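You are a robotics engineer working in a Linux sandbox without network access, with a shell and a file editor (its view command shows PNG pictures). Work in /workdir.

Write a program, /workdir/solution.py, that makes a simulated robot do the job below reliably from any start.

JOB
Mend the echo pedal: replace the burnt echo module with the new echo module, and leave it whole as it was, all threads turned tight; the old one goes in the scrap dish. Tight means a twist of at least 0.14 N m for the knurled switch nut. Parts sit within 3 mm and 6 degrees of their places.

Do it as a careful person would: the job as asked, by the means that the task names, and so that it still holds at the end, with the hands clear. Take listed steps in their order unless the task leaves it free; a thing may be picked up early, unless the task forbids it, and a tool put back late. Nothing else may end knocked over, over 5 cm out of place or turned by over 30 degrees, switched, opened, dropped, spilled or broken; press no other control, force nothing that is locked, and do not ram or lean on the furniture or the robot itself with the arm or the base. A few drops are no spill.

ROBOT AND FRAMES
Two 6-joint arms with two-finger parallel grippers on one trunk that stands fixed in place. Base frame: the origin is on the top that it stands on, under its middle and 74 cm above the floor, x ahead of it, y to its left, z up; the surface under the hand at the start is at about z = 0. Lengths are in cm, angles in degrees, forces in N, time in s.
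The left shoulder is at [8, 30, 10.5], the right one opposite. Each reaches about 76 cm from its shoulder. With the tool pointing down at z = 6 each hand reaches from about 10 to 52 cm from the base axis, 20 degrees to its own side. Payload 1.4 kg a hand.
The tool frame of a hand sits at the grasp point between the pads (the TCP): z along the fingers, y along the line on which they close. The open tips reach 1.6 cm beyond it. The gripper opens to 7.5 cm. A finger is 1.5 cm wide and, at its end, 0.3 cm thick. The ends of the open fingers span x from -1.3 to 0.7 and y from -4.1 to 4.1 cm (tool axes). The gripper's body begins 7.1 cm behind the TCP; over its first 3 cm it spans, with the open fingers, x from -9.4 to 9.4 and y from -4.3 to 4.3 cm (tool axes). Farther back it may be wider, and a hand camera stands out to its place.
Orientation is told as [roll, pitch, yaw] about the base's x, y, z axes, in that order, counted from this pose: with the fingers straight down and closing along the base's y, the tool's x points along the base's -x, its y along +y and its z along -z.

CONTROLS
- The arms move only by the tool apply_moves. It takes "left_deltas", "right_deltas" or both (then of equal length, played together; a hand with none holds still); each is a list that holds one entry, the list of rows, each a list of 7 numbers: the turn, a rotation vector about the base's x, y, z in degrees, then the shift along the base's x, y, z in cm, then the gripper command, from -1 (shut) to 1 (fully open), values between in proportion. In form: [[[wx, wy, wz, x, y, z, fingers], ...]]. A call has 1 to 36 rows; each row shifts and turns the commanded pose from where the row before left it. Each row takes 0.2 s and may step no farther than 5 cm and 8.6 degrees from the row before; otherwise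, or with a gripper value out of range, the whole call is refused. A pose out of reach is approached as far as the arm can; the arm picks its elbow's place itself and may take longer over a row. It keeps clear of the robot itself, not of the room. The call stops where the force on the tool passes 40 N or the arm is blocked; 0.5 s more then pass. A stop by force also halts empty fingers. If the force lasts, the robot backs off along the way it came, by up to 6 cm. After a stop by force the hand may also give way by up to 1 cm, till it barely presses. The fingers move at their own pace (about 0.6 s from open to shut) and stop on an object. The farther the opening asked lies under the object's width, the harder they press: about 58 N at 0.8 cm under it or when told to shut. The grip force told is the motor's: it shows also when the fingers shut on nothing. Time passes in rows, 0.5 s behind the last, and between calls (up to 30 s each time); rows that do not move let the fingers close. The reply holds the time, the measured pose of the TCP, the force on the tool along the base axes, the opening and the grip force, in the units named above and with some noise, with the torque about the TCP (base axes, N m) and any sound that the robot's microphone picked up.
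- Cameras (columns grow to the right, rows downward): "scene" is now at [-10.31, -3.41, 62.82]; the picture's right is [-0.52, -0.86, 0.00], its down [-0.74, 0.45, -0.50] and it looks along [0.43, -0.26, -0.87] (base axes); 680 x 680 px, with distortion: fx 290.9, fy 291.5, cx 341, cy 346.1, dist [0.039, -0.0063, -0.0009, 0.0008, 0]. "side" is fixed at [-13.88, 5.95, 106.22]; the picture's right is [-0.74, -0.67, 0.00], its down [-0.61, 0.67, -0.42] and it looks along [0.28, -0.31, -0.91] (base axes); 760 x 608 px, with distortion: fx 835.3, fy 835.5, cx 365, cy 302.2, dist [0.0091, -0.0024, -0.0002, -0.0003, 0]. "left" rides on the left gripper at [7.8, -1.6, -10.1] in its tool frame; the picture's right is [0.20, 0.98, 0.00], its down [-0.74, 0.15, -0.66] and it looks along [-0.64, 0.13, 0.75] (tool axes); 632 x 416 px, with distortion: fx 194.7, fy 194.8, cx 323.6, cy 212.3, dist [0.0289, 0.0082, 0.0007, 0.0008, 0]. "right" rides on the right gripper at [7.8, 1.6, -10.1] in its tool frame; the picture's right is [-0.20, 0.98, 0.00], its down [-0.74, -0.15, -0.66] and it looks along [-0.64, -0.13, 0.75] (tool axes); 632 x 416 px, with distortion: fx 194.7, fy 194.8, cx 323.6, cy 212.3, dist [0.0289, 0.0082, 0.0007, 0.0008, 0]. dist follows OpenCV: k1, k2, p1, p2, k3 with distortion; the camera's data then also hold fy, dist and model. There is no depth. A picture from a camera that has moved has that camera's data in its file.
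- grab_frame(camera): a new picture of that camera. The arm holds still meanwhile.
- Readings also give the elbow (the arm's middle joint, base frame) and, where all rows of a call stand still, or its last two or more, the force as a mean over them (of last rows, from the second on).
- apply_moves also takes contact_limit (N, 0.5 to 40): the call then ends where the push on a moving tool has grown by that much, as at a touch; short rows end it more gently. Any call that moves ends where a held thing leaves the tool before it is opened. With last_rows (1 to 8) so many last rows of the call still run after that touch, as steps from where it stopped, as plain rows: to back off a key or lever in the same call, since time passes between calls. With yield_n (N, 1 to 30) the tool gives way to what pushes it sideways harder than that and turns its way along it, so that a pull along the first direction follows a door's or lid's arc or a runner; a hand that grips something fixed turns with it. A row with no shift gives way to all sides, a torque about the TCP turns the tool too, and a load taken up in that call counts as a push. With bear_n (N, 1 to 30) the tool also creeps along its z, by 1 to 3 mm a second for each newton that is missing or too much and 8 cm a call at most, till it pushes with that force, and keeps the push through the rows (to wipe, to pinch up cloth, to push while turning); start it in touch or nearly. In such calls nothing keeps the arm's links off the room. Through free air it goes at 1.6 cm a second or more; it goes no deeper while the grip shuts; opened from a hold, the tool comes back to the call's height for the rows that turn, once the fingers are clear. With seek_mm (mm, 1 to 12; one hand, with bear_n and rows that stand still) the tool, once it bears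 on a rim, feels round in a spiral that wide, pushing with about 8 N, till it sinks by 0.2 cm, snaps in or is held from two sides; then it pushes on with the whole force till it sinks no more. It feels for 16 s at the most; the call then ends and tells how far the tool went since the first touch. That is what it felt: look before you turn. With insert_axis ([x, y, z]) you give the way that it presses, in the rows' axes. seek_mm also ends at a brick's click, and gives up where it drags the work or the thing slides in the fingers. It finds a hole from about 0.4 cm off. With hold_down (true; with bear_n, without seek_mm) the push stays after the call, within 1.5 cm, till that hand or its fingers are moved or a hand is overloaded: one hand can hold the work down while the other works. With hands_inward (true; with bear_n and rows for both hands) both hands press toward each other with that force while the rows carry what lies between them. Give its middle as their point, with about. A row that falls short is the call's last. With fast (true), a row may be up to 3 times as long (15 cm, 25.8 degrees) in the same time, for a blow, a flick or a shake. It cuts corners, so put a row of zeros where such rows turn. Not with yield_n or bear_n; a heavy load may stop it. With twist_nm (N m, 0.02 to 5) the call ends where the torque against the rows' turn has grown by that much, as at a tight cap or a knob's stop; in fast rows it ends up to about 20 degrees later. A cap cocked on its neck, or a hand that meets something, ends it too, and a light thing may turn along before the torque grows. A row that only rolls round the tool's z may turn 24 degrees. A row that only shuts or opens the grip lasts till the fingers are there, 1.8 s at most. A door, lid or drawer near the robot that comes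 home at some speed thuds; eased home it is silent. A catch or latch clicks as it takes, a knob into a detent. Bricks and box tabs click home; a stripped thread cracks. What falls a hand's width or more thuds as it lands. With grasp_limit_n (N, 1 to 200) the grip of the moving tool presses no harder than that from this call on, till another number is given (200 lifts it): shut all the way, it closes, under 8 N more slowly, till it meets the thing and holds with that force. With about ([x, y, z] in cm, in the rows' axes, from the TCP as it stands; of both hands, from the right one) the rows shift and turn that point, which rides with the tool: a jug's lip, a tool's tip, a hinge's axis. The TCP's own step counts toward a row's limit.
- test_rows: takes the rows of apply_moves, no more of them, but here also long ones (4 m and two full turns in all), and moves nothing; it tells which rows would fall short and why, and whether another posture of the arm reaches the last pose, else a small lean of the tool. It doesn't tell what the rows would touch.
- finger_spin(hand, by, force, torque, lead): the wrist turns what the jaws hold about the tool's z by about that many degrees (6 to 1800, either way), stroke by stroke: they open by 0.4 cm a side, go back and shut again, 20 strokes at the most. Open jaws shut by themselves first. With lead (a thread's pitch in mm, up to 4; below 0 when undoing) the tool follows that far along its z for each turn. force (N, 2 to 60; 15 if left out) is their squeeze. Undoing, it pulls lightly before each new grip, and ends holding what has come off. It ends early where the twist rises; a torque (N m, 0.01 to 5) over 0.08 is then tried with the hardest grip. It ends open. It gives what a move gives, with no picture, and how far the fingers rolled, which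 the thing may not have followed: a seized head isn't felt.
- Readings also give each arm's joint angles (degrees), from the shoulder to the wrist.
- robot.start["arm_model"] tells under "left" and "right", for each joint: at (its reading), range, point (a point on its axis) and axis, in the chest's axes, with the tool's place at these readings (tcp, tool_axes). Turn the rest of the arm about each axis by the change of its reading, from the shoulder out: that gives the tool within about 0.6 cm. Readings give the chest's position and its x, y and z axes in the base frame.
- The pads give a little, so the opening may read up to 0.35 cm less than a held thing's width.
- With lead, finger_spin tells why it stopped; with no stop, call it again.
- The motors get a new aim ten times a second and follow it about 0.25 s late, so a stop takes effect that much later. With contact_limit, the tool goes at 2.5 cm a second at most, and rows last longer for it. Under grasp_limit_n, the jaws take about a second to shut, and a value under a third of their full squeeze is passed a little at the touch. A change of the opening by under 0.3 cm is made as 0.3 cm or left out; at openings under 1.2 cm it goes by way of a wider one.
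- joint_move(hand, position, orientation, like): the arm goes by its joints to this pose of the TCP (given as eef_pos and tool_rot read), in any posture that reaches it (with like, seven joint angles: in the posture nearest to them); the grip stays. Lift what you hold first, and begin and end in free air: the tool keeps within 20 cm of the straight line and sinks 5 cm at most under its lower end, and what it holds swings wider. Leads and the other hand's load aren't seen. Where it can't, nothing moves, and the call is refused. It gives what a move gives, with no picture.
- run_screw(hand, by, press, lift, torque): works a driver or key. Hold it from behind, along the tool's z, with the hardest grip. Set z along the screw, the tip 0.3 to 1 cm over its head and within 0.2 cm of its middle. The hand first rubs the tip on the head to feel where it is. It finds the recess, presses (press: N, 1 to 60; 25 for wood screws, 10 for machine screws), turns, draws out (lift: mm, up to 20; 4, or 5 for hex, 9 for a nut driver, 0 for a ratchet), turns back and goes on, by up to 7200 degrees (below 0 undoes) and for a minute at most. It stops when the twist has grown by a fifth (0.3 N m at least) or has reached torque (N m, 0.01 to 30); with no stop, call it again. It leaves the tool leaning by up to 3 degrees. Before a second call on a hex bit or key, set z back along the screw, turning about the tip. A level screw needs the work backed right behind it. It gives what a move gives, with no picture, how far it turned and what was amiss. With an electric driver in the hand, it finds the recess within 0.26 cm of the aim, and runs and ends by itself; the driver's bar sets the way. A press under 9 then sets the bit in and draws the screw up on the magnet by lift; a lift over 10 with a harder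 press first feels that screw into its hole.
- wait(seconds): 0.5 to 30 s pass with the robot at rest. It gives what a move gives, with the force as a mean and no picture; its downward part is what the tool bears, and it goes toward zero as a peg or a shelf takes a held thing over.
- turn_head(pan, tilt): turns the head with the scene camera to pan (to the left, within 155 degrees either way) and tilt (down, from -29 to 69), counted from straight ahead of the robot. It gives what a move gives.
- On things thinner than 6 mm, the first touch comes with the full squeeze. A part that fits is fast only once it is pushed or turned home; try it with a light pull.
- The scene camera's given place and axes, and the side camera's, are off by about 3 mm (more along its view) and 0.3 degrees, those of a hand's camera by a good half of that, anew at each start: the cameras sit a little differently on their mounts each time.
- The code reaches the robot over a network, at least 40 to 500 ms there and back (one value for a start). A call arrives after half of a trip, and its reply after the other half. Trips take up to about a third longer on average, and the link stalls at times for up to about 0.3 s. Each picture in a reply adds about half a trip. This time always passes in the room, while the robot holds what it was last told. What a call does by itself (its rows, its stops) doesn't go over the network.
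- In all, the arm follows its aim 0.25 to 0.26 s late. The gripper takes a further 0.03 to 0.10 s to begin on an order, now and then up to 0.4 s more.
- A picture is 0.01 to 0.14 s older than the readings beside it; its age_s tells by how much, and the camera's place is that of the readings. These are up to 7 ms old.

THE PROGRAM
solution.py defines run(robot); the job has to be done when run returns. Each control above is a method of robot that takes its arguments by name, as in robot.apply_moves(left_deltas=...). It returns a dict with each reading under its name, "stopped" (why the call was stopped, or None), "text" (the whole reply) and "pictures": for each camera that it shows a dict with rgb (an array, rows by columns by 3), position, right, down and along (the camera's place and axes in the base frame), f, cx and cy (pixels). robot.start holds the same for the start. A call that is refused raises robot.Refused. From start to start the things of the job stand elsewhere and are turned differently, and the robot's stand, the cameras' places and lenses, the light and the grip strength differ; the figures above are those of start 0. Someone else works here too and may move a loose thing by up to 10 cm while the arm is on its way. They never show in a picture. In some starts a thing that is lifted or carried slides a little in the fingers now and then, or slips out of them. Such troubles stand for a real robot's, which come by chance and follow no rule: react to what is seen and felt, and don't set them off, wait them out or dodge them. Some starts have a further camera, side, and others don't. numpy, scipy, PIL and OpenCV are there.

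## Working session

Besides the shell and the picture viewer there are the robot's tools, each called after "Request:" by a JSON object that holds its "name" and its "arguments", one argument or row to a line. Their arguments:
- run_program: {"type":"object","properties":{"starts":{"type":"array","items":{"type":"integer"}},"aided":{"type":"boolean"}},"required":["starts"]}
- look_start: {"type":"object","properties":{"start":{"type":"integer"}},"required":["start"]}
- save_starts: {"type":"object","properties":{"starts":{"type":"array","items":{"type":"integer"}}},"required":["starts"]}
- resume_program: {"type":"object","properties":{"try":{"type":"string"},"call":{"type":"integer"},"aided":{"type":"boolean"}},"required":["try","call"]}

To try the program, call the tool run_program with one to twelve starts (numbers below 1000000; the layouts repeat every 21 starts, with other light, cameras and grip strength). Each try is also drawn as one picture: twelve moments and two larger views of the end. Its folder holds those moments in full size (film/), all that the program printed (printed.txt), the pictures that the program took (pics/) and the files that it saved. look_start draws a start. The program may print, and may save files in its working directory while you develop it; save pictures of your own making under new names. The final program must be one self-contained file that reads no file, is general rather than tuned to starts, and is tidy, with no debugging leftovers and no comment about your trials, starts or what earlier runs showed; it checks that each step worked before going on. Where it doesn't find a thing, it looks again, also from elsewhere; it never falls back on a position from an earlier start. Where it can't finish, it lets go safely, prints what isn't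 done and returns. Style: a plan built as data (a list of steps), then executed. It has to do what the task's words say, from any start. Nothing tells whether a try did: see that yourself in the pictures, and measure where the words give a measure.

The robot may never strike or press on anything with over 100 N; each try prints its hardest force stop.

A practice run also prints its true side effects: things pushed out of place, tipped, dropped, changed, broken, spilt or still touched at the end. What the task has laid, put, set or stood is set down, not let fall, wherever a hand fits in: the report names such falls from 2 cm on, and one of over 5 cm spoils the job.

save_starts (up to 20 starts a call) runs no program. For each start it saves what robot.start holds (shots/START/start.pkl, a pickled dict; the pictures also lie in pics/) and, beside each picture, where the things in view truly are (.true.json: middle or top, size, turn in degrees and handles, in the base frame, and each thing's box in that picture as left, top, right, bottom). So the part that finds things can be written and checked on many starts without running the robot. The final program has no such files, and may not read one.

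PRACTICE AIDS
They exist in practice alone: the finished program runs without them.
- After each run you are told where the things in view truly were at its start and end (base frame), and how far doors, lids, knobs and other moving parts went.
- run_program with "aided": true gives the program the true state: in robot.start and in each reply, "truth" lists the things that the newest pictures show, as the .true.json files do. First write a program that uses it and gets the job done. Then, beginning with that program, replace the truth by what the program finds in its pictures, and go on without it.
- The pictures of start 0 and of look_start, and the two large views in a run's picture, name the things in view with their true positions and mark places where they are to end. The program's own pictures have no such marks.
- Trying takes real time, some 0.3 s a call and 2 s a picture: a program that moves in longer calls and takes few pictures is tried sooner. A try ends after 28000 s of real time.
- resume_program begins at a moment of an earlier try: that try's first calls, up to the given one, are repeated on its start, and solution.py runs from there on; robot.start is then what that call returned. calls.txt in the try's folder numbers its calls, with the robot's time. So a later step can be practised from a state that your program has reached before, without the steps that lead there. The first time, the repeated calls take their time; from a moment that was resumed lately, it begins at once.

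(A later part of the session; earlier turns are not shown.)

Request:
{"name": "run_program", "arguments": {
  "starts": [8,12,27,36],
  "aided": true
}}

```text
start 8: the program ran to its end; ended at 123 s after 74 calls; force stops 0; side effects: none; picture: runs/008_start8/film.png
truly, at the start (base frame, cm): echo pedal base middle [24.3, -7.7, 2.7], turned -77.0 degrees; echo pedal cover middle [24.3, -7.6, 2.2], turned -77.0 degrees; new echo module middle [14.2, 10.8, 1.3], turned -95.0 degrees; knurled switch nut middle [25.8, -13.8, 4.1], turned -77.0 degrees; pedal knob middle [22.9, -1.6, 4.6], turned -77.0 degrees; pedal knob middle [23.6, -4.7, 4.6], turned -77.0 degrees; pedal knob middle [24.4, -7.8, 4.6], turned -77.0 degrees; scrap dish top [22.5, -40.2, 0.4], turned -106.0 degrees; patch lead middle [34.7, 33.7, 0.7]; power plug middle [46.7, 31.6, 0.9], turned -90.0 degrees; power plug middle [46.7, 35.6, 0.9], turned -90.0 degrees; power plug middle [46.7, 38.8, 0.9], turned -90.0 degrees; patch lead middle [34.7, 40.9, 0.7]; patch plug middle [24.8, 31.6, 1.1], turned -90.0 degrees; patch lead tray middle [31.2, 40.8, 0.5], turned -90.0 degrees; power plug middle [46.7, 42.8, 0.9], turned -90.0 degrees
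truly, at the end (base frame, cm): echo pedal base middle [24.3, -7.7, 2.7], turned -77.0 degrees; echo pedal cover middle [24.3, -7.6, 2.2], turned -77.0 degrees; new echo module middle [14.2, 10.8, 1.3], turned -95.0 degrees; knurled switch nut middle [25.8, -13.8, 4.1], turned -77.0 degrees; pedal knob middle [22.9, -1.6, 4.6], turned -77.0 degrees; pedal knob middle [23.6, -4.7, 4.6], turned -77.0 degrees; pedal knob middle [24.4, -7.8, 4.6], turned -77.0 degrees; scrap dish top [22.5, -40.2, 0.4], turned -106.0 degrees; patch plug middle [24.8, 31.6, 1.1], turned -90.0 degrees; patch plug middle [24.8, 35.6, 1.1], turned -90.0 degrees; patch lead middle [34.7, 33.7, 0.7]; patch plug middle [24.8, 38.8, 1.1], turned -90.0 degrees; patch lead tray middle [31.2, 40.8, 0.5], turned -90.0 degrees; patch plug middle [24.8, 42.8, 1.1], turned -90.0 degrees; scrap dish middle [22.5, -40.2, 0.7], turned -106.0 degrees; patch lead middle [34.7, 40.9, 0.7]
5.0] 
45 pic right
46 to t 80.5 right [24.19, -5.42, 11.89] [0.0, 0.0, 108.6] cmd-p [-0.09  0.49 -0.02] [-0.  -0.   0.6] F [-4.6, -6.5, -4.0] M [0.07, -0.01, -0.09] w 7.5 0.0 q [59.7, 13.3, 91.1, 75.6, 90.0, -48.8] 
48 pic right
49 to t 86.3 right [24.72, -10.69, 12.43] [0.1, -15.0, 0.5] cmd-p [0.06 0.14 0.06] [-0.1 -0.  -0.1] F [-1.6, -1.5, -2.4] M [0.04, 0.02, 0.11] w 7.5 0.2 q [45.9, -3.9, 107.4, 65.7, 100.5, 44.4] 
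50 pic right
51 to t 88.4 right [26.25, -12.52, 10.92] [-0.2, -29.9, -22.6] cmd-p [ 0.02  0.2  -0.01] [ 0.1 -0.2 -0.3] F [2.8, 3.6, 2.7] M [-0.07, 0.08, 0.03] w 7.5 0.0 q [50.0, -7.1, 115.1, 62.4, 118.5, 70.2] 
53 pic right
54 to t 92.7 right [24.37, -4.37, 10.2] [-0.1, -0.4, 35.5] cmd-p [0.04 0.23 0.01] [-0.2  0.4  0.5] F [2.7, 2.3, 0.9] M [-0.02, -0.04, -0.04] w 7.5 0.1 q [52.2, 18.5, 88.2, 73.0, 90.2, 16.7] 
55 pic right
56 to t 95.2 right [21.66, -4.8, 11.96] [-0.1, -0.1, 70.7] cmd-p [0.01 0.07 0.05] [-0.1  0.1  0.5] F [3.2, 6.7, 2.8] M [-0.03, -0.02, 0.0] w 7.5 0.0 q [59.8, 14.7, 89.2, 76.0, 90.1, -10.9] 
58 pic right
59 to t 99.1 right [23.92, -10.31, 12.02] [0.1, -29.9, 28.1] cmd-p [ 0.19  0.18 -0.05] [-0.  -0.1 -0.4] F [2.3, 0.8, 1.8] M [-0.06, 0.09, 0.05] w 7.5 0.1 q [51.5, -18.2, 122.9, 47.4, 101.3, 20.5] 
60 pic right
61 to t 101.0 right [19.08, -13.28, 10.98] [-0.5, -15.3, 24.5] cmd-p [0.1  0.24 0.08] [ 0.3  0.5 -0.1] F [-0.3, -2.8, -1.6] M [0.02, -0.07, 0.04] w 7.5 0.0 q [52.5, -17.2, 121.7, 62.1, 97.6, 27.2] 
63 pic right
64 to t 105.4 right [24.27, -6.24, 14.6] [-0.2, 0.0, 80.2] cmd-p [ 0.1   0.29 -0.05] [0.  0.2 0.8] F [-0.8, -1.3, -1.6] M [0.03, -0.04, -0.04] w 7.5 0.0 q [56.0, 14.9, 82.9, 82.1, 90.1, -24.2] 
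65 pic right
66 to t 109.1 right [18.98, -8.06, 10.79] [0.0, -14.7, 4.7] cmd-p [-0.06  0.15 -0.12] [ 0.  -0.3 -0.1] F [1.4, 1.7, 1.5] M [-0.03, 0.02, 0.08] w 7.5 0.1 q [59.4, -6.1, 113.1, 64.3, 102.0, 53.8] 
68 pic right
69 to t 114.6 right [22.25, -2.68, 11.06] [-0.2, -30.1, 99.3] cmd-p [0.1  0.11 0.06] [-0.1  0.2  0.3] F [-2.1, -3.3, -2.4] M [0.0, -0.01, 0.0] w 7.5 0.1 q [53.4, -3.2, 112.3, 48.8, 69.0, -41.7] 
70 pic right
71 to t 117.9 right [19.52, 0.39, 11.78] [0.1, -15.2, 35.5] cmd-p [-0.03  0.28 -0.07] [-0.2  0.1 -0. ] F [-1.8, -7.6, -3.5] M [0.13, 0.04, 0.12] w 7.5 0.0 q [66.1, 9.3, 95.3, 62.2, 97.6, 29.8] 
73 pic right
74 to t 123.1 right [20.73, -29.87, 14.45] [0.1, 1.3, -0.1] cmd-p [ 0.01  0.19 -0.01] [0.2 0.2 0.1] F [-1.6, 0.7, -3.3] M [-0.05, -0.01, -0.08] w 7.11 0.1 q [0.3, -16.3, 114.3, 83.3, 89.9, 0.4]

start 12: the program ran to its end; ended at 100 s after 74 calls; force stops 0; side effects: none; picture: runs/008_start12/film.png
truly, at the start (base frame, cm): echo pedal base middle [20.5, -10.8, 2.7], turned -134.0 degrees; echo pedal cover middle [20.5, -10.8, 2.2], turned -134.0 degrees; new echo module middle [14.9, 17.4, 1.3], turned -86.0 degrees; knurled switch nut middle [16.1, -15.3, 4.1], turned -134.0 degrees; pedal knob middle [24.8, -6.4, 4.6], turned -134.0 degrees; pedal knob middle [22.6, -8.7, 4.6], turned -134.0 degrees; pedal knob middle [20.4, -11.0, 4.6], turned -134.0 degrees; scrap dish top [22.1, -31.2, 0.4], turned -105.0 degrees; scrap dish middle [22.1, -31.2, 0.7], turned -105.0 degrees; power plug middle [46.7, 41.6, 0.9], turned -90.0 degrees; patch lead middle [34.7, 43.7, 0.7]; power plug middle [46.7, 45.6, 0.9], turned -90.0 degrees; patch plug middle [24.8, 41.6, 1.1], turned -90.0 degrees; power plug middle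 [46.7, 48.8, 0.9], turned -90.0 degrees; patch plug middle [24.8, 45.6, 1.1], turned -90.0 degrees; patch lead middle [34.7, 50.9, 0.7]
truly, at the end (base frame, cm): echo pedal base middle [20.5, -10.8, 2.7], turned -134.0 degrees; echo pedal cover middle [20.5, -10.8, 2.2], turned -134.0 degrees; new echo module middle [14.9, 17.4, 1.3], turned -86.0 degrees; knurled switch nut middle [16.1, -15.3, 4.1], turned -134.0 degrees; pedal knob middle [24.8, -6.4, 4.6], turned -134.0 degrees; pedal knob middle [22.6, -8.7, 4.6], turned -134.0 degrees; pedal knob middle [20.4, -11.0, 4.6], turned -134.0 degrees; scrap dish top [22.1, -31.2, 0.4], turned -105.0 degrees; scrap dish middle [22.1, -31.2, 0.7], turned -105.0 degrees; patch plug middle [24.8, 41.6, 1.1], turned -90.0 degrees; patch lead middle [34.7, 43.7, 0.7]; patch plug middle [24.8, 45.6, 1.1], turned -90.0 degrees; spares dish middle [15.3, 17.5, 0.7], turned -86.0 degrees; patch plug middle [24.8, 48.8, 1.1], turned -90.0 degrees; patch lead tray middle [31.2, 50.8, 0.5], turned -90.0 degrees; power plug middle [46.7, 41.6, 0.9], turned -90.0 degrees
ht
46 to t 67.9 right [16.56, -4.63, 11.72] [-0.2, 0.2, 138.5] cmd-p [-0.2  -0.03 -0.07] [-0.   0.3  0.4] F [-0.3, -3.0, -1.7] M [0.05, -0.02, -0.09] w 7.49 0.1 q [75.7, 4.3, 101.9, 73.7, 90.3, -62.8] 
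48 pic right
49 to t 72.9 right [19.55, -7.23, 12.31] [-0.1, -0.1, 30.9] cmd-p [-0.05 -0.08  0.06] [ 0.   0.1 -0.4] F [1.6, 4.0, 2.0] M [0.03, -0.01, 0.05] w 7.49 0.0 q [55.4, 7.0, 97.6, 75.4, 90.1, 24.4] 
50 pic right
51 to t 75.1 right [22.18, -15.89, 15.11] [-0.2, 0.1, 79.6] cmd-p [-0.15 -0.29 -0.17] [ 0.1  0.2 -0.1] F [4.4, 3.8, 3.2] M [0.03, 0.11, -0.07] w 7.49 0.0 q [47.5, -4.5, 103.0, 81.5, 90.2, -32.1] 
53 pic right
54 to t 78.2 right [17.52, -8.25, 11.71] [0.1, -14.7, 44.4] cmd-p [-0.14 -0.   -0.11] [ 0.1 -0.3  0.1] F [1.5, 1.6, 1.9] M [0.0, 0.07, 0.09] w 7.49 0.1 q [62.0, -9.6, 114.3, 61.2, 94.3, 17.0] 
55 pic right
56 to t 79.5 right [14.82, -10.83, 14.6] [-0.2, -14.6, 33.5] cmd-p [-0.19 -0.09  0.24] [ 0.4 -0.2 -0. ] F [-0.9, -2.6, -4.3] M [0.03, -0.09, 0.08] w 7.49 0.1 q [65.3, -16.3, 112.8, 71.1, 97.7, 30.9] 
58 pic right
59 to t 83.9 right [20.84, -11.9, 10.65] [-0.1, -0.2, 112.0] cmd-p [-0.35  0.07  0.  ] [-0.2  0.   0.1] F [0.2, 5.4, 2.1] M [0.01, 0.09, -0.06] w 7.49 0.0 q [59.2, -3.1, 111.8, 71.1, 90.0, -52.8] 
60 pic right
61 to t 85.7 right [17.03, -2.12, 11.05] [-0.3, -0.5, 121.3] cmd-p [-0.1   0.3  -0.11] [-0.6 -0.  -0.2] F [0.1, -3.4, -1.7] M [0.02, -0.01, 0.04] w 7.49 0.1 q [74.5, 11.8, 94.8, 72.9, 89.9, -46.8] 
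63 pic right
64 to t 89.9 right [19.5, -5.4, 13.01] [0.0, -29.7, 41.5] cmd-p [-0.15  0.11 -0.04] [ 0.2 -0.2 -0.5] F [1.6, 4.0, 3.5] M [-0.08, 0.07, 0.06] w 7.49 0.1 q [64.8, -14.7, 118.0, 49.0, 101.3, 20.5] 
65 pic right
66 to t 91.4 right [14.93, -11.8, 11.89] [0.0, -30.3, 61.0] cmd-p [-0.22  0.04 -0.34] [-0.3  0.1 -0. ] F [-1.1, 3.3, 3.3] M [-0.04, -0.06, -0.13] w 7.49 0.0 q [64.6, -34.9, 132.5, 52.1, 91.8, 3.1] 
68 pic right
69 to t 94.0 right [15.65, -15.99, 12.6] [0.0, -15.1, 39.8] cmd-p [-0.13  0.2  -0.01] [-0.1  0.1 -0.5] F [-1.3, -0.9, -3.3] M [0.05, 0.02, 0.04] w 7.49 0.1 q [55.5, -26.9, 124.0, 68.4, 94.0, 15.2] 
70 pic right
71 to t 96.1 right [19.71, -4.7, 13.5] [-0.2, -29.7, 77.5] cmd-p [-0.37  0.4   0.03] [0.3 0.1 0.4] F [1.1, 3.3, 3.1] M [-0.14, 0.04, -0.11] w 7.49 0.1 q [58.8, -13.6, 116.3, 48.8, 81.0, -16.3] 
73 pic right
74 to t 100.3 right [20.69, -29.94, 14.55] [0.3, 1.3, 0.4] cmd-p [ 0.    0.18 -0.32] [ 0.   0.  -0.5] F [2.6, 1.9, 2.2] M [0.09, 0.02, 0.02] w 7.11 0.1 q [0.1, -16.4, 114.1, 83.6, 89.7, -0.4]

start 27: the program ran to its end; ended at 119 s after 74 calls; force stops 0; side effects: none; picture: runs/008_start27/film.png
truly, at the start (base frame, cm): echo pedal base middle [23.1, 2.2, 2.7], turned -120.0 degrees; echo pedal cover middle [23.1, 2.2, 2.2], turned -120.0 degrees; new echo module middle [16.6, 18.2, 1.3], turned -97.0 degrees; knurled switch nut middle [20.0, -3.3, 4.1], turned -120.0 degrees; pedal knob middle [26.2, 7.6, 4.6], turned -120.0 degrees; pedal knob middle [24.6, 4.8, 4.6], turned -120.0 degrees; pedal knob middle [23.0, 2.0, 4.6], turned -120.0 degrees; scrap dish top [21.7, -32.8, 0.4], turned -83.0 degrees; scrap dish middle [21.7, -32.8, 0.7], turned -83.0 degrees; power plug middle [46.7, 41.6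, 0.9], turned -90.0 degrees; patch lead middle [34.7, 43.7, 0.7]; power plug middle [46.7, 45.6, 0.9], turned -90.0 degrees; patch plug middle [24.8, 41.6, 1.1], turned -90.0 degrees; echo pedal leaflet middle [42.6, -10.8, 13.3], turned -90.0 degrees; power plug middle [46.7, 48.8, 0.9], turned -90.0 degrees; patch plug middle [24.8, 45.6, 1.1], turned -90.0 degrees
truly, at the end (base frame, cm): echo pedal base middle [23.1, 2.2, 2.7], turned -120.0 degrees; echo pedal cover middle [23.1, 2.2, 2.2], turned -120.0 degrees; new echo module middle [16.6, 18.2, 1.3], turned -97.0 degrees; knurled switch nut middle [20.0, -3.3, 4.1], turned -120.0 degrees; pedal knob middle [26.2, 7.6, 4.6], turned -120.0 degrees; pedal knob middle [24.6, 4.8, 4.6], turned -120.0 degrees; pedal knob middle [23.0, 2.0, 4.6], turned -120.0 degrees; scrap dish top [21.7, -32.8, 0.4], turned -83.0 degrees; scrap dish middle [21.7, -32.8, 0.7], turned -83.0 degrees; patch plug middle [24.8, 41.6, 1.1], turned -90.0 degrees; patch lead middle [34.7, 43.7, 0.7]; spares dish middle [17.0, 18.1, 0.7], turned -97.0 degrees; patch plug middle [24.8, 45.6, 1.1], turned -90.0 degrees; patch plug middle [24.8, 48.8, 1.1], turned -90.0 degrees; patch lead tray middle [31.2, 50.8, 0.5], turned -90.0 degrees; power plug middle [46.7, 41.6, 0.9], turned -90.0 degrees
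 90.1, 24.0] 
45 pic right
46 to t 78.1 right [22.74, -3.44, 11.46] [0.2, -14.9, -16.5] cmd-p [-0.11 -0.15  0.22] [-0.2 -0.   0.1] F [2.1, 1.2, 1.7] M [0.12, 0.07, 0.08] w 7.5 0.0 q [57.8, 7.7, 97.5, 70.5, 104.3, 73.7] 
48 pic right
49 to t 82.3 right [20.6, -4.98, 12.8] [-0.2, -0.5, 41.9] cmd-p [-0.13  0.09  0.18] [-0.2  0.5  0.2] F [-1.5, -2.1, -1.9] M [0.0, -0.02, -0.13] w 7.5 0.0 q [57.6, 12.6, 89.8, 77.2, 90.3, 15.7] 
50 pic right
51 to t 85.9 right [22.91, 4.84, 11.94] [-0.2, -0.2, 118.9] cmd-p [-0.01  0.13 -0.07] [-0.3  0.1  0.4] F [-2.0, -5.5, -2.5] M [0.02, 0.02, -0.06] w 7.5 0.0 q [69.1, 32.7, 63.7, 83.3, 90.0, -49.8] 
53 pic right
54 to t 91.3 right [23.34, -0.62, 12.37] [0.2, -14.8, 13.8] cmd-p [ 0.24 -0.03  0.12] [-0.1 -0.2 -0.3] F [1.2, 3.5, 2.6] M [-0.02, 0.08, 0.09] w 7.5 0.1 q [59.4, 12.0, 90.6, 66.8, 100.3, 44.6] 
55 pic right
56 to t 93.3 right [24.9, -2.52, 10.71] [0.1, -29.8, -8.7] cmd-p [0.17 0.1  0.2 ] [-0.1 -0.2 -0. ] F [2.4, 3.7, 1.0] M [-0.04, 0.07, 0.09] w 7.5 0.0 q [62.7, 6.8, 101.7, 61.0, 118.0, 68.8] 
58 pic right
59 to t 97.3 right [22.78, -0.31, 11.78] [0.2, -29.7, 40.3] cmd-p [0.13 0.08 0.19] [ 0.1 -0.3  0.1] F [0.4, 2.0, 1.1] M [-0.03, 0.01, -0.07] w 7.5 0.1 q [63.4, -1.4, 109.6, 44.0, 101.0, 20.3] 
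60 pic right
61 to t 99.1 right [17.86, -3.2, 10.96] [0.0, -15.0, 37.9] cmd-p [0.12 0.06 0.1 ] [ 0.  -0.   0.2] F [2.3, 2.3, 0.3] M [0.08, -0.08, 0.07] w 7.5 0.0 q [66.2, 0.8, 106.4, 59.4, 97.1, 27.4] 
63 pic right
64 to t 103.8 right [20.77, 7.16, 11.18] [0.1, -29.8, 108.0] cmd-p [ 0.38  0.17 -0.06] [ 0.2 -0.   0.2] F [-4.1, -4.7, -1.7] M [0.0, -0.05, -0.08] w 7.5 0.0 q [63.8, 14.6, 92.3, 50.7, 69.7, -40.1] 
65 pic right
66 to t 106.9 right [18.15, 10.39, 11.83] [0.3, -15.0, 42.3] cmd-p [ 0.14  0.18 -0.12] [-0.2 -0.2  0. ] F [-2.3, -12.9, -4.6] M [0.09, -0.06, 0.05] w 7.5 0.0 q [73.2, 30.4, 66.6, 69.9, 97.4, 29.9] 
68 pic right
69 to t 110.8 right [23.59, -4.39, 13.36] [0.2, -29.9, 8.4] cmd-p [ 0.29 -0.17  0.17] [-0.2 -0.1 -0.4] F [0.4, 4.0, 2.9] M [-0.07, 0.06, 0.0] w 7.5 0.2 q [62.1, -3.2, 106.7, 57.5, 113.5, 49.6] 
70 pic right
71 to t 113.4 right [19.95, 4.34, 11.6] [0.0, -15.0, 49.6] cmd-p [ 0.03  0.41 -0.  ] [ 0.  -0.   0.7] F [-1.6, -5.3, -4.8] M [0.06, -0.12, -0.08] w 7.5 0.0 q [67.9, 17.6, 85.5, 62.7, 94.6, 17.7] 
73 pic right
74 to t 118.5 right [20.72, -29.88, 14.51] [0.3, 1.2, 0.4] cmd-p [ 0.23  0.14 -0.02] [0.1 0.3 0.1] F [-2.5, 2.1, -2.1] M [0.01, -0.05, -0.08] w 7.11 0.1 q [0.2, -16.4, 114.3, 83.4, 89.7, -0.2]

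start 36: the program ran to its end; ended at 104 s after 74 calls; force stops 0; side effects: none; picture: runs/008_start36/film.png
truly, at the start (base frame, cm): echo pedal base middle [20.9, -11.6, 2.7], turned -64.0 degrees; echo pedal cover middle [20.9, -11.6, 2.2], turned -64.0 degrees; new echo module middle [19.5, 10.5, 1.3], turned -81.0 degrees; knurled switch nut middle [23.7, -17.3, 4.1], turned -64.0 degrees; pedal knob middle [18.2, -6.0, 4.6], turned -64.0 degrees; pedal knob middle [19.6, -8.9, 4.6], turned -64.0 degrees; pedal knob middle [21.0, -11.8, 4.6], turned -64.0 degrees; scrap dish top [20.1, -40.4, 0.4], turned -108.0 degrees; patch lead middle [34.7, 33.7, 0.7]; power plug middle [46.7, 31.6, 0.9], turned -90.0 degrees; power plug middle [46.7, 35.6, 0.9], turned -90.0 degrees; power plug middle [46.7, 38.8, 0.9], turned -90.0 degrees; patch lead middle [34.7, 40.9, 0.7]; patch plug middle [24.8, 31.6, 1.1], turned -90.0 degrees; patch lead tray middle [31.2, 40.8, 0.5], turned -90.0 degrees; patch plug middle [24.8, 35.6, 1.1], turned -90.0 degrees
truly, at the end (base frame, cm): echo pedal base middle [20.9, -11.6, 2.7], turned -64.0 degrees; echo pedal cover middle [20.9, -11.6, 2.2], turned -64.0 degrees; new echo module middle [19.5, 10.5, 1.3], turned -81.0 degrees; knurled switch nut middle [23.7, -17.3, 4.1], turned -64.0 degrees; pedal knob middle [18.2, -6.0, 4.6], turned -64.0 degrees; pedal knob middle [19.6, -8.9, 4.6], turned -64.0 degrees; pedal knob middle [21.0, -11.8, 4.6], turned -64.0 degrees; scrap dish top [20.1, -40.4, 0.4], turned -108.0 degrees; patch plug middle [24.8, 31.6, 1.1], turned -90.0 degrees; patch plug middle [24.8, 35.6, 1.1], turned -90.0 degrees; patch lead middle [34.7, 33.7, 0.7]; patch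 plug middle [24.8, 38.8, 1.1], turned -90.0 degrees; scrap dish middle [20.1, -40.4, 0.7], turned -108.0 degrees; patch lead tray middle [31.2, 40.8, 0.5], turned -90.0 degrees; patch plug middle [24.8, 42.8, 1.1], turned -90.0 degrees; patch lead middle [34.7, 40.9, 0.7]
ight [15.11, -11.88, 14.73] [-0.1, -14.9, 31.5] cmd-p [-0.08  0.16  0.11] [ 0.1 -0.   0.1] F [-0.9, -0.8, -4.5] M [0.07, -0.03, -0.02] w 7.51 0.0 q [63.4, -18.4, 113.9, 71.8, 97.9, 31.1] 
48 pic right
49 to t 73.9 right [20.92, -12.66, 10.68] [-0.1, -0.3, 110.2] cmd-p [-0.03  0.03 -0.03] [-0.3 -0.  -0. ] F [1.6, 3.4, 2.5] M [-0.01, -0.01, -0.08] w 7.51 0.0 q [57.9, -4.2, 112.7, 71.2, 89.9, -52.2] 
50 pic right
51 to t 76.1 right [17.44, -2.86, 10.91] [0.1, -0.1, 119.7] cmd-p [-0.11  0.24  0.03] [-0.  -0.1  0.2] F [-2.2, -6.6, -2.9] M [0.04, -0.04, -0.07] w 7.51 0.1 q [73.3, 11.2, 95.8, 73.0, 89.9, -46.4] 
53 pic right
54 to t 80.9 right [19.78, -6.21, 13.11] [0.2, -29.6, 40.0] cmd-p [-0.03  0.12 -0.14] [ 0.1 -0.4 -0.6] F [0.8, 2.0, 1.3] M [-0.04, 0.06, 0.03] w 7.51 0.2 q [63.4, -16.0, 118.8, 49.6, 101.1, 20.6] 
55 pic right
56 to t 82.8 right [15.25, -12.54, 11.77] [-0.1, -30.5, 58.8] cmd-p [-0.14 -0.02 -0.22] [-0.4  0.3  0.2] F [-1.0, 2.5, 3.0] M [0.04, -0.06, -0.1] w 7.51 0.0 q [63.2, -36.3, 133.4, 52.6, 92.3, 3.7] 
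58 pic right
59 to t 86.0 right [15.92, -16.73, 12.53] [0.5, -15.0, 36.9] cmd-p [0.   0.14 0.06] [-0.4 -0.3 -0.4] F [-2.6, 0.5, -1.9] M [0.03, -0.04, -0.03] w 7.51 0.0 q [52.8, -28.1, 124.8, 68.7, 93.6, 15.4] 
60 pic right
61 to t 88.5 right [19.9, -5.47, 13.4] [0.0, -29.8, 76.1] cmd-p [-0.16  0.37  0.13] [ 0.2 -0.   0.3] F [-4.1, -3.1, -3.9] M [0.0, -0.07, -0.12] w 7.51 0.1 q [57.6, -15.0, 117.5, 48.9, 81.0, -16.1] 
63 pic right
64 to t 91.5 right [19.35, -6.78, 12.39] [-0.2, -29.7, 77.2] cmd-p [-0.13  0.11  0.02] [0.3 0.1 0.1] F [-0.3, 1.7, 1.1] M [-0.03, 0.01, -0.03] w 7.51 0.0 q [56.9, -17.9, 121.9, 47.9, 80.3, -17.8] 
65 pic right
66 to t 93.7 right [15.35, -17.24, 13.32] [0.2, -15.4, 65.1] cmd-p [-0.18  0.   -0.11] [-0.4 -0.  -0.3] F [0.4, 4.2, 4.1] M [-0.03, 0.07, 0.0] w 7.51 0.1 q [53.5, -29.8, 123.9, 70.9, 86.7, -11.3] 
68 pic right
69 to t 98.4 right [22.61, -17.99, 12.2] [0.2, -0.1, -16.8] cmd-p [-0.09  0.17  0.11] [-0.2  0.2 -0.2] F [0.8, 1.1, -0.3] M [0.01, 0.0, 0.06] w 7.51 0.0 q [27.2, -8.5, 113.1, 75.2, 89.9, 44.0] 
70 pic right
71 to t 100.0 right [20.82, -15.86, 10.28] [-0.3, 0.3, -23.7] cmd-p [-0.18  0.23 -0.04] [ 0.2 -0.4  0.1] F [1.5, -0.4, 1.8] M [0.0, 0.04, 0.03] w 7.51 0.1 q [33.2, -9.6, 118.5, 71.5, 89.9, 56.9] 
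73 pic right
74 to t 103.5 right [20.88, -29.89, 14.34] [0.0, 1.4, 0.2] cmd-p [-0.11  0.23  0.09] [ 0.3 -0.1 -0. ] F [-1.5, 2.9, -2.5] M [-0.05, -0.02, -0.06] w 7.1 0.1 q [0.3, -15.9, 114.3, 83.0, 90.0, 0.1]
```

```bash
cd /workdir; ls; ls dev runs; cat dev/geo.py dev/arm.py
```

```text
dev
pics
runs
shots
solution.py
start0
tmp
dev:
__pycache__
arm.py
draw.py
ex.py
ex2.py
fit0.py
geo.py
kin.py
pr.sh
view.py
vis.py

runs:
003_start8
004_start8
005_start8
006_start25
007_start8
008_start12
008_start27
008_start36
008_start8
import cv2
import numpy as np
from scipy.spatial import ConvexHull
from scipy.spatial.transform import Rotation

# ---------------------------------------------------------------- poses (4 x 4, cm and degrees)

DOWN = np.diag([-1.0, 1.0, -1.0])
UP = np.array([0.0, 0.0, 1.0])


def turn(vector):
    return Rotation.from_rotvec(np.asarray(vector, float), degrees=True).as_matrix()


def turn_of(matrix):
    return Rotation.from_matrix(matrix[:3, :3]).as_rotvec(degrees=True)


def pose(position=(0, 0, 0), rotation=None):
    out = np.eye(4)
    out[:3, 3] = position
    if rotation is not None:
        out[:3, :3] = rotation
    return out


def flat(x=0.0, y=0.0, z=0.0, yaw=0.0):
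    return pose((x, y, z), turn((0, 0, yaw)))


def inv(frame):
    return pose(-frame[:3, :3].T @ frame[:3, 3], frame[:3, :3].T)


def carry(frame, points):
    return np.asarray(points, float) @ frame[:3, :3].T + frame[:3, 3]


def yaw_of(frame):
    return float(np.degrees(np.arctan2(frame[1, 0], frame[0, 0])))


def tilt_of(frame):
    return float(np.degrees(np.arccos(np.clip(frame[2, 2], -1, 1))))


def wrap(angle, period=360.0):
    return (angle + period / 2) % period - period / 2


def nudge(frame, step):
    """Shifts a frame by step[:3] and turns it about its origin by step[3:], in its parent's axes."""
    return pose(frame[:3, 3] + step[:3], turn(step[3:]) @ frame[:3, :3])


def gap(goal, frame):
    """The step that nudges frame onto goal."""
    return np.r_[goal[:3, 3] - frame[:3, 3], turn_of(goal[:3, :3] @ frame[:3, :3].T)]


def norm(vector, axis=None):
    return np.linalg.norm(vector, axis=axis)


class View:
    """One picture with its camera; frame is the camera's pose as the robot tells it."""

    def __init__(self, picture):
        self.rgb = np.asarray(picture["rgb"])
        axes = np.column_stack([picture[k] for k in ("right", "down", "along")])
        self.frame = pose(picture["position"], Rotation.from_matrix(axes).as_matrix())
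        self.focal = np.array([picture["f"], picture.get("fy", picture["f"])], float)
        self.centre = np.array([picture["cx"], picture["cy"]], float)
        self.dist = np.asarray(picture.get("dist", np.zeros(5)), float)
        self.size = np.array(self.rgb.shape[1::-1])
        self.image = np.sqrt(self.rgb.astype(np.float32) / 255 + 0.04)
        self.kept = {}

    def project(self, points):
        """Pixels of points given in the camera's axes."""
        z = np.maximum(points[..., 2], 0.05)
        x, y = points[..., 0] / z, points[..., 1] / z
        k1, k2, p1, p2, k3 = self.dist
        r2 = np.minimum(x * x + y * y, 5.0)
        scale = 1 + r2 * (k1 + r2 * (k2 + r2 * k3))
        u = x * scale + 2 * p1 * x * y + p2 * (r2 + 2 * x * x)
        v = y * scale + p1 * (r2 + 2 * y * y) + 2 * p2 * x * y
        return np.stack([u, v], -1) * self.focal + self.centre

    def rays(self, pixels):
        """Directions, in the camera's axes, through pixels."""
        pixels = np.asarray(pixels, float)
        out = np.ones(pixels.shape[:-1] + (3,))
        out[..., :2] = (pixels - self.centre) / self.focal
        for _ in range(12):
            out[..., :2] += 0.7 * (pixels - self.project(out)) / self.focal
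        return out

    def inside(self, pixels, margin=2):
        return np.all((pixels >= margin) & (pixels <= self.size - 1 - margin), axis=-1)

    def smooth(self, blur):
        if blur not in self.kept:
            self.kept[blur] = cv2.GaussianBlur(self.image, (0, 0), blur)
        return self.kept[blur]

    def slopes(self, blur):
        """The colour gradient's structure tensor (xx, xy, yy) at each pixel."""
        if -blur not in self.kept:
            dy, dx = np.gradient(self.smooth(blur), axis=(0, 1))
            self.kept[-blur] = np.stack([(dx * dx).sum(2), (dx * dy).sum(2), (dy * dy).sum(2)], -1)
        return self.kept[-blur]

    @staticmethod
    def sample(pixels, image):
        grid = np.ascontiguousarray(pixels, np.float32)
        return cv2.remap(image, grid, None, cv2.INTER_LINEAR, borderMode=cv2.BORDER_REPLICATE)
from geo import *

# ---------------------------------------------------------------- the arms


def unit(vector):
    return vector / np.maximum(np.linalg.norm(vector, axis=-1, keepdims=True), 1e-9)


def dot(a, b):
    return np.sum(a * b, axis=-1)


class Linkage:
    """Closed-form postures of one arm, with the link lengths of the robot's own model."""

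    def __init__(self, model, chest):
        used = [0, 1, 3, 4, 5, 6]
        points = carry(chest, np.array(model["point"])[used])
        axes = unit(np.array(model["axis"])[used] @ chest[:3, :3].T)
        tool = chest @ pose(model["tcp"], Rotation.from_matrix(np.array(model["tool_axes"]).T).as_matrix())
        cross = points[5] + axes[5] * dot(points[4] - points[5], axes[5])
        self.base = np.r_[points[0, :2], points[1, 2]]
        self.lead = norm(points[1, :2] - points[0, :2])
        self.upper, self.fore, self.drop = norm(np.diff([*points[1:4], cross], axis=0), 1)
        self.cross = carry(inv(tool), cross)
        at = np.array(model["at"])[used]
        self.zero = np.zeros(6)
        self.zero[1:4] = at[1:4] - self.posture(tool)["q"][1:4]
        self.range = np.array(model["range"])[used]
        self.range[[0, 4]] -= np.array([np.mean(self.range[0]), 90.0])[:, None]

    def posture(self, tools):
        """Joint angles, joint places and the reach left over (cm) for tool poses of any batch shape."""
        x, z = tools[..., :3, 0], tools[..., :3, 2]
        cross = tools[..., :3, :3] @ self.cross + tools[..., :3, 3]
        out = unit((cross - self.base) * [1, 1, 0])
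        side = np.cross(UP, out)
        down = unit(z - side * dot(z, side)[..., None])
        ahead = np.cross(down, side)
        shoulder, wrist = self.base + self.lead * out, cross - self.drop * down
        span = norm(wrist - shoulder, -1)
        a, b = self.upper, self.fore
        lean = np.arctan2(dot(wrist - shoulder, out), (wrist - shoulder)[..., 2])
        lean = lean - np.arccos(np.clip((a * a + span ** 2 - b * b) / (2 * a * span), -1, 1))
        bend = np.arccos(np.clip((span ** 2 - a * a - b * b) / (2 * a * b), -1, 1))
        pitch = np.arctan2(dot(down, out), down[..., 2]) % (2 * np.pi) - lean - bend
        roll = np.arctan2(dot(np.cross(-ahead, x), z), dot(-ahead, x))
        q = np.degrees(np.stack([np.arctan2(out[..., 1], out[..., 0]), lean, bend, pitch,
                                 np.arcsin(np.clip(dot(z, side), -1, 1)), roll], -1)) + self.zero
        elbow = shoulder + a * (np.sin(lean)[..., None] * out + np.cos(lean)[..., None] * UP)
        return dict(q=q, shoulder=shoulder, elbow=elbow, wrist=wrist, cross=cross, ahead=ahead, side=side,
                    down=down, spare=a + b - span)

    def jacobian(self, tool):
        """Tool step (as for nudge) per degree of each joint."""
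        steps = np.array([nudge(tool, e) for e in 0.01 * np.eye(6)])
        return np.linalg.inv((self.posture(steps)["q"] - self.posture(tool)["q"]).T / 0.01)


def chest_of(reading):
    return pose(reading["chest position"], np.array(reading["chest axes"], float).T)


def tool_of(reading, side):
    angles = Rotation.from_euler("xyz", reading[side + "_tool_rot"], degrees=True)
    return pose(reading[side + "_eef_pos"], angles.as_matrix() @ DOWN)
```

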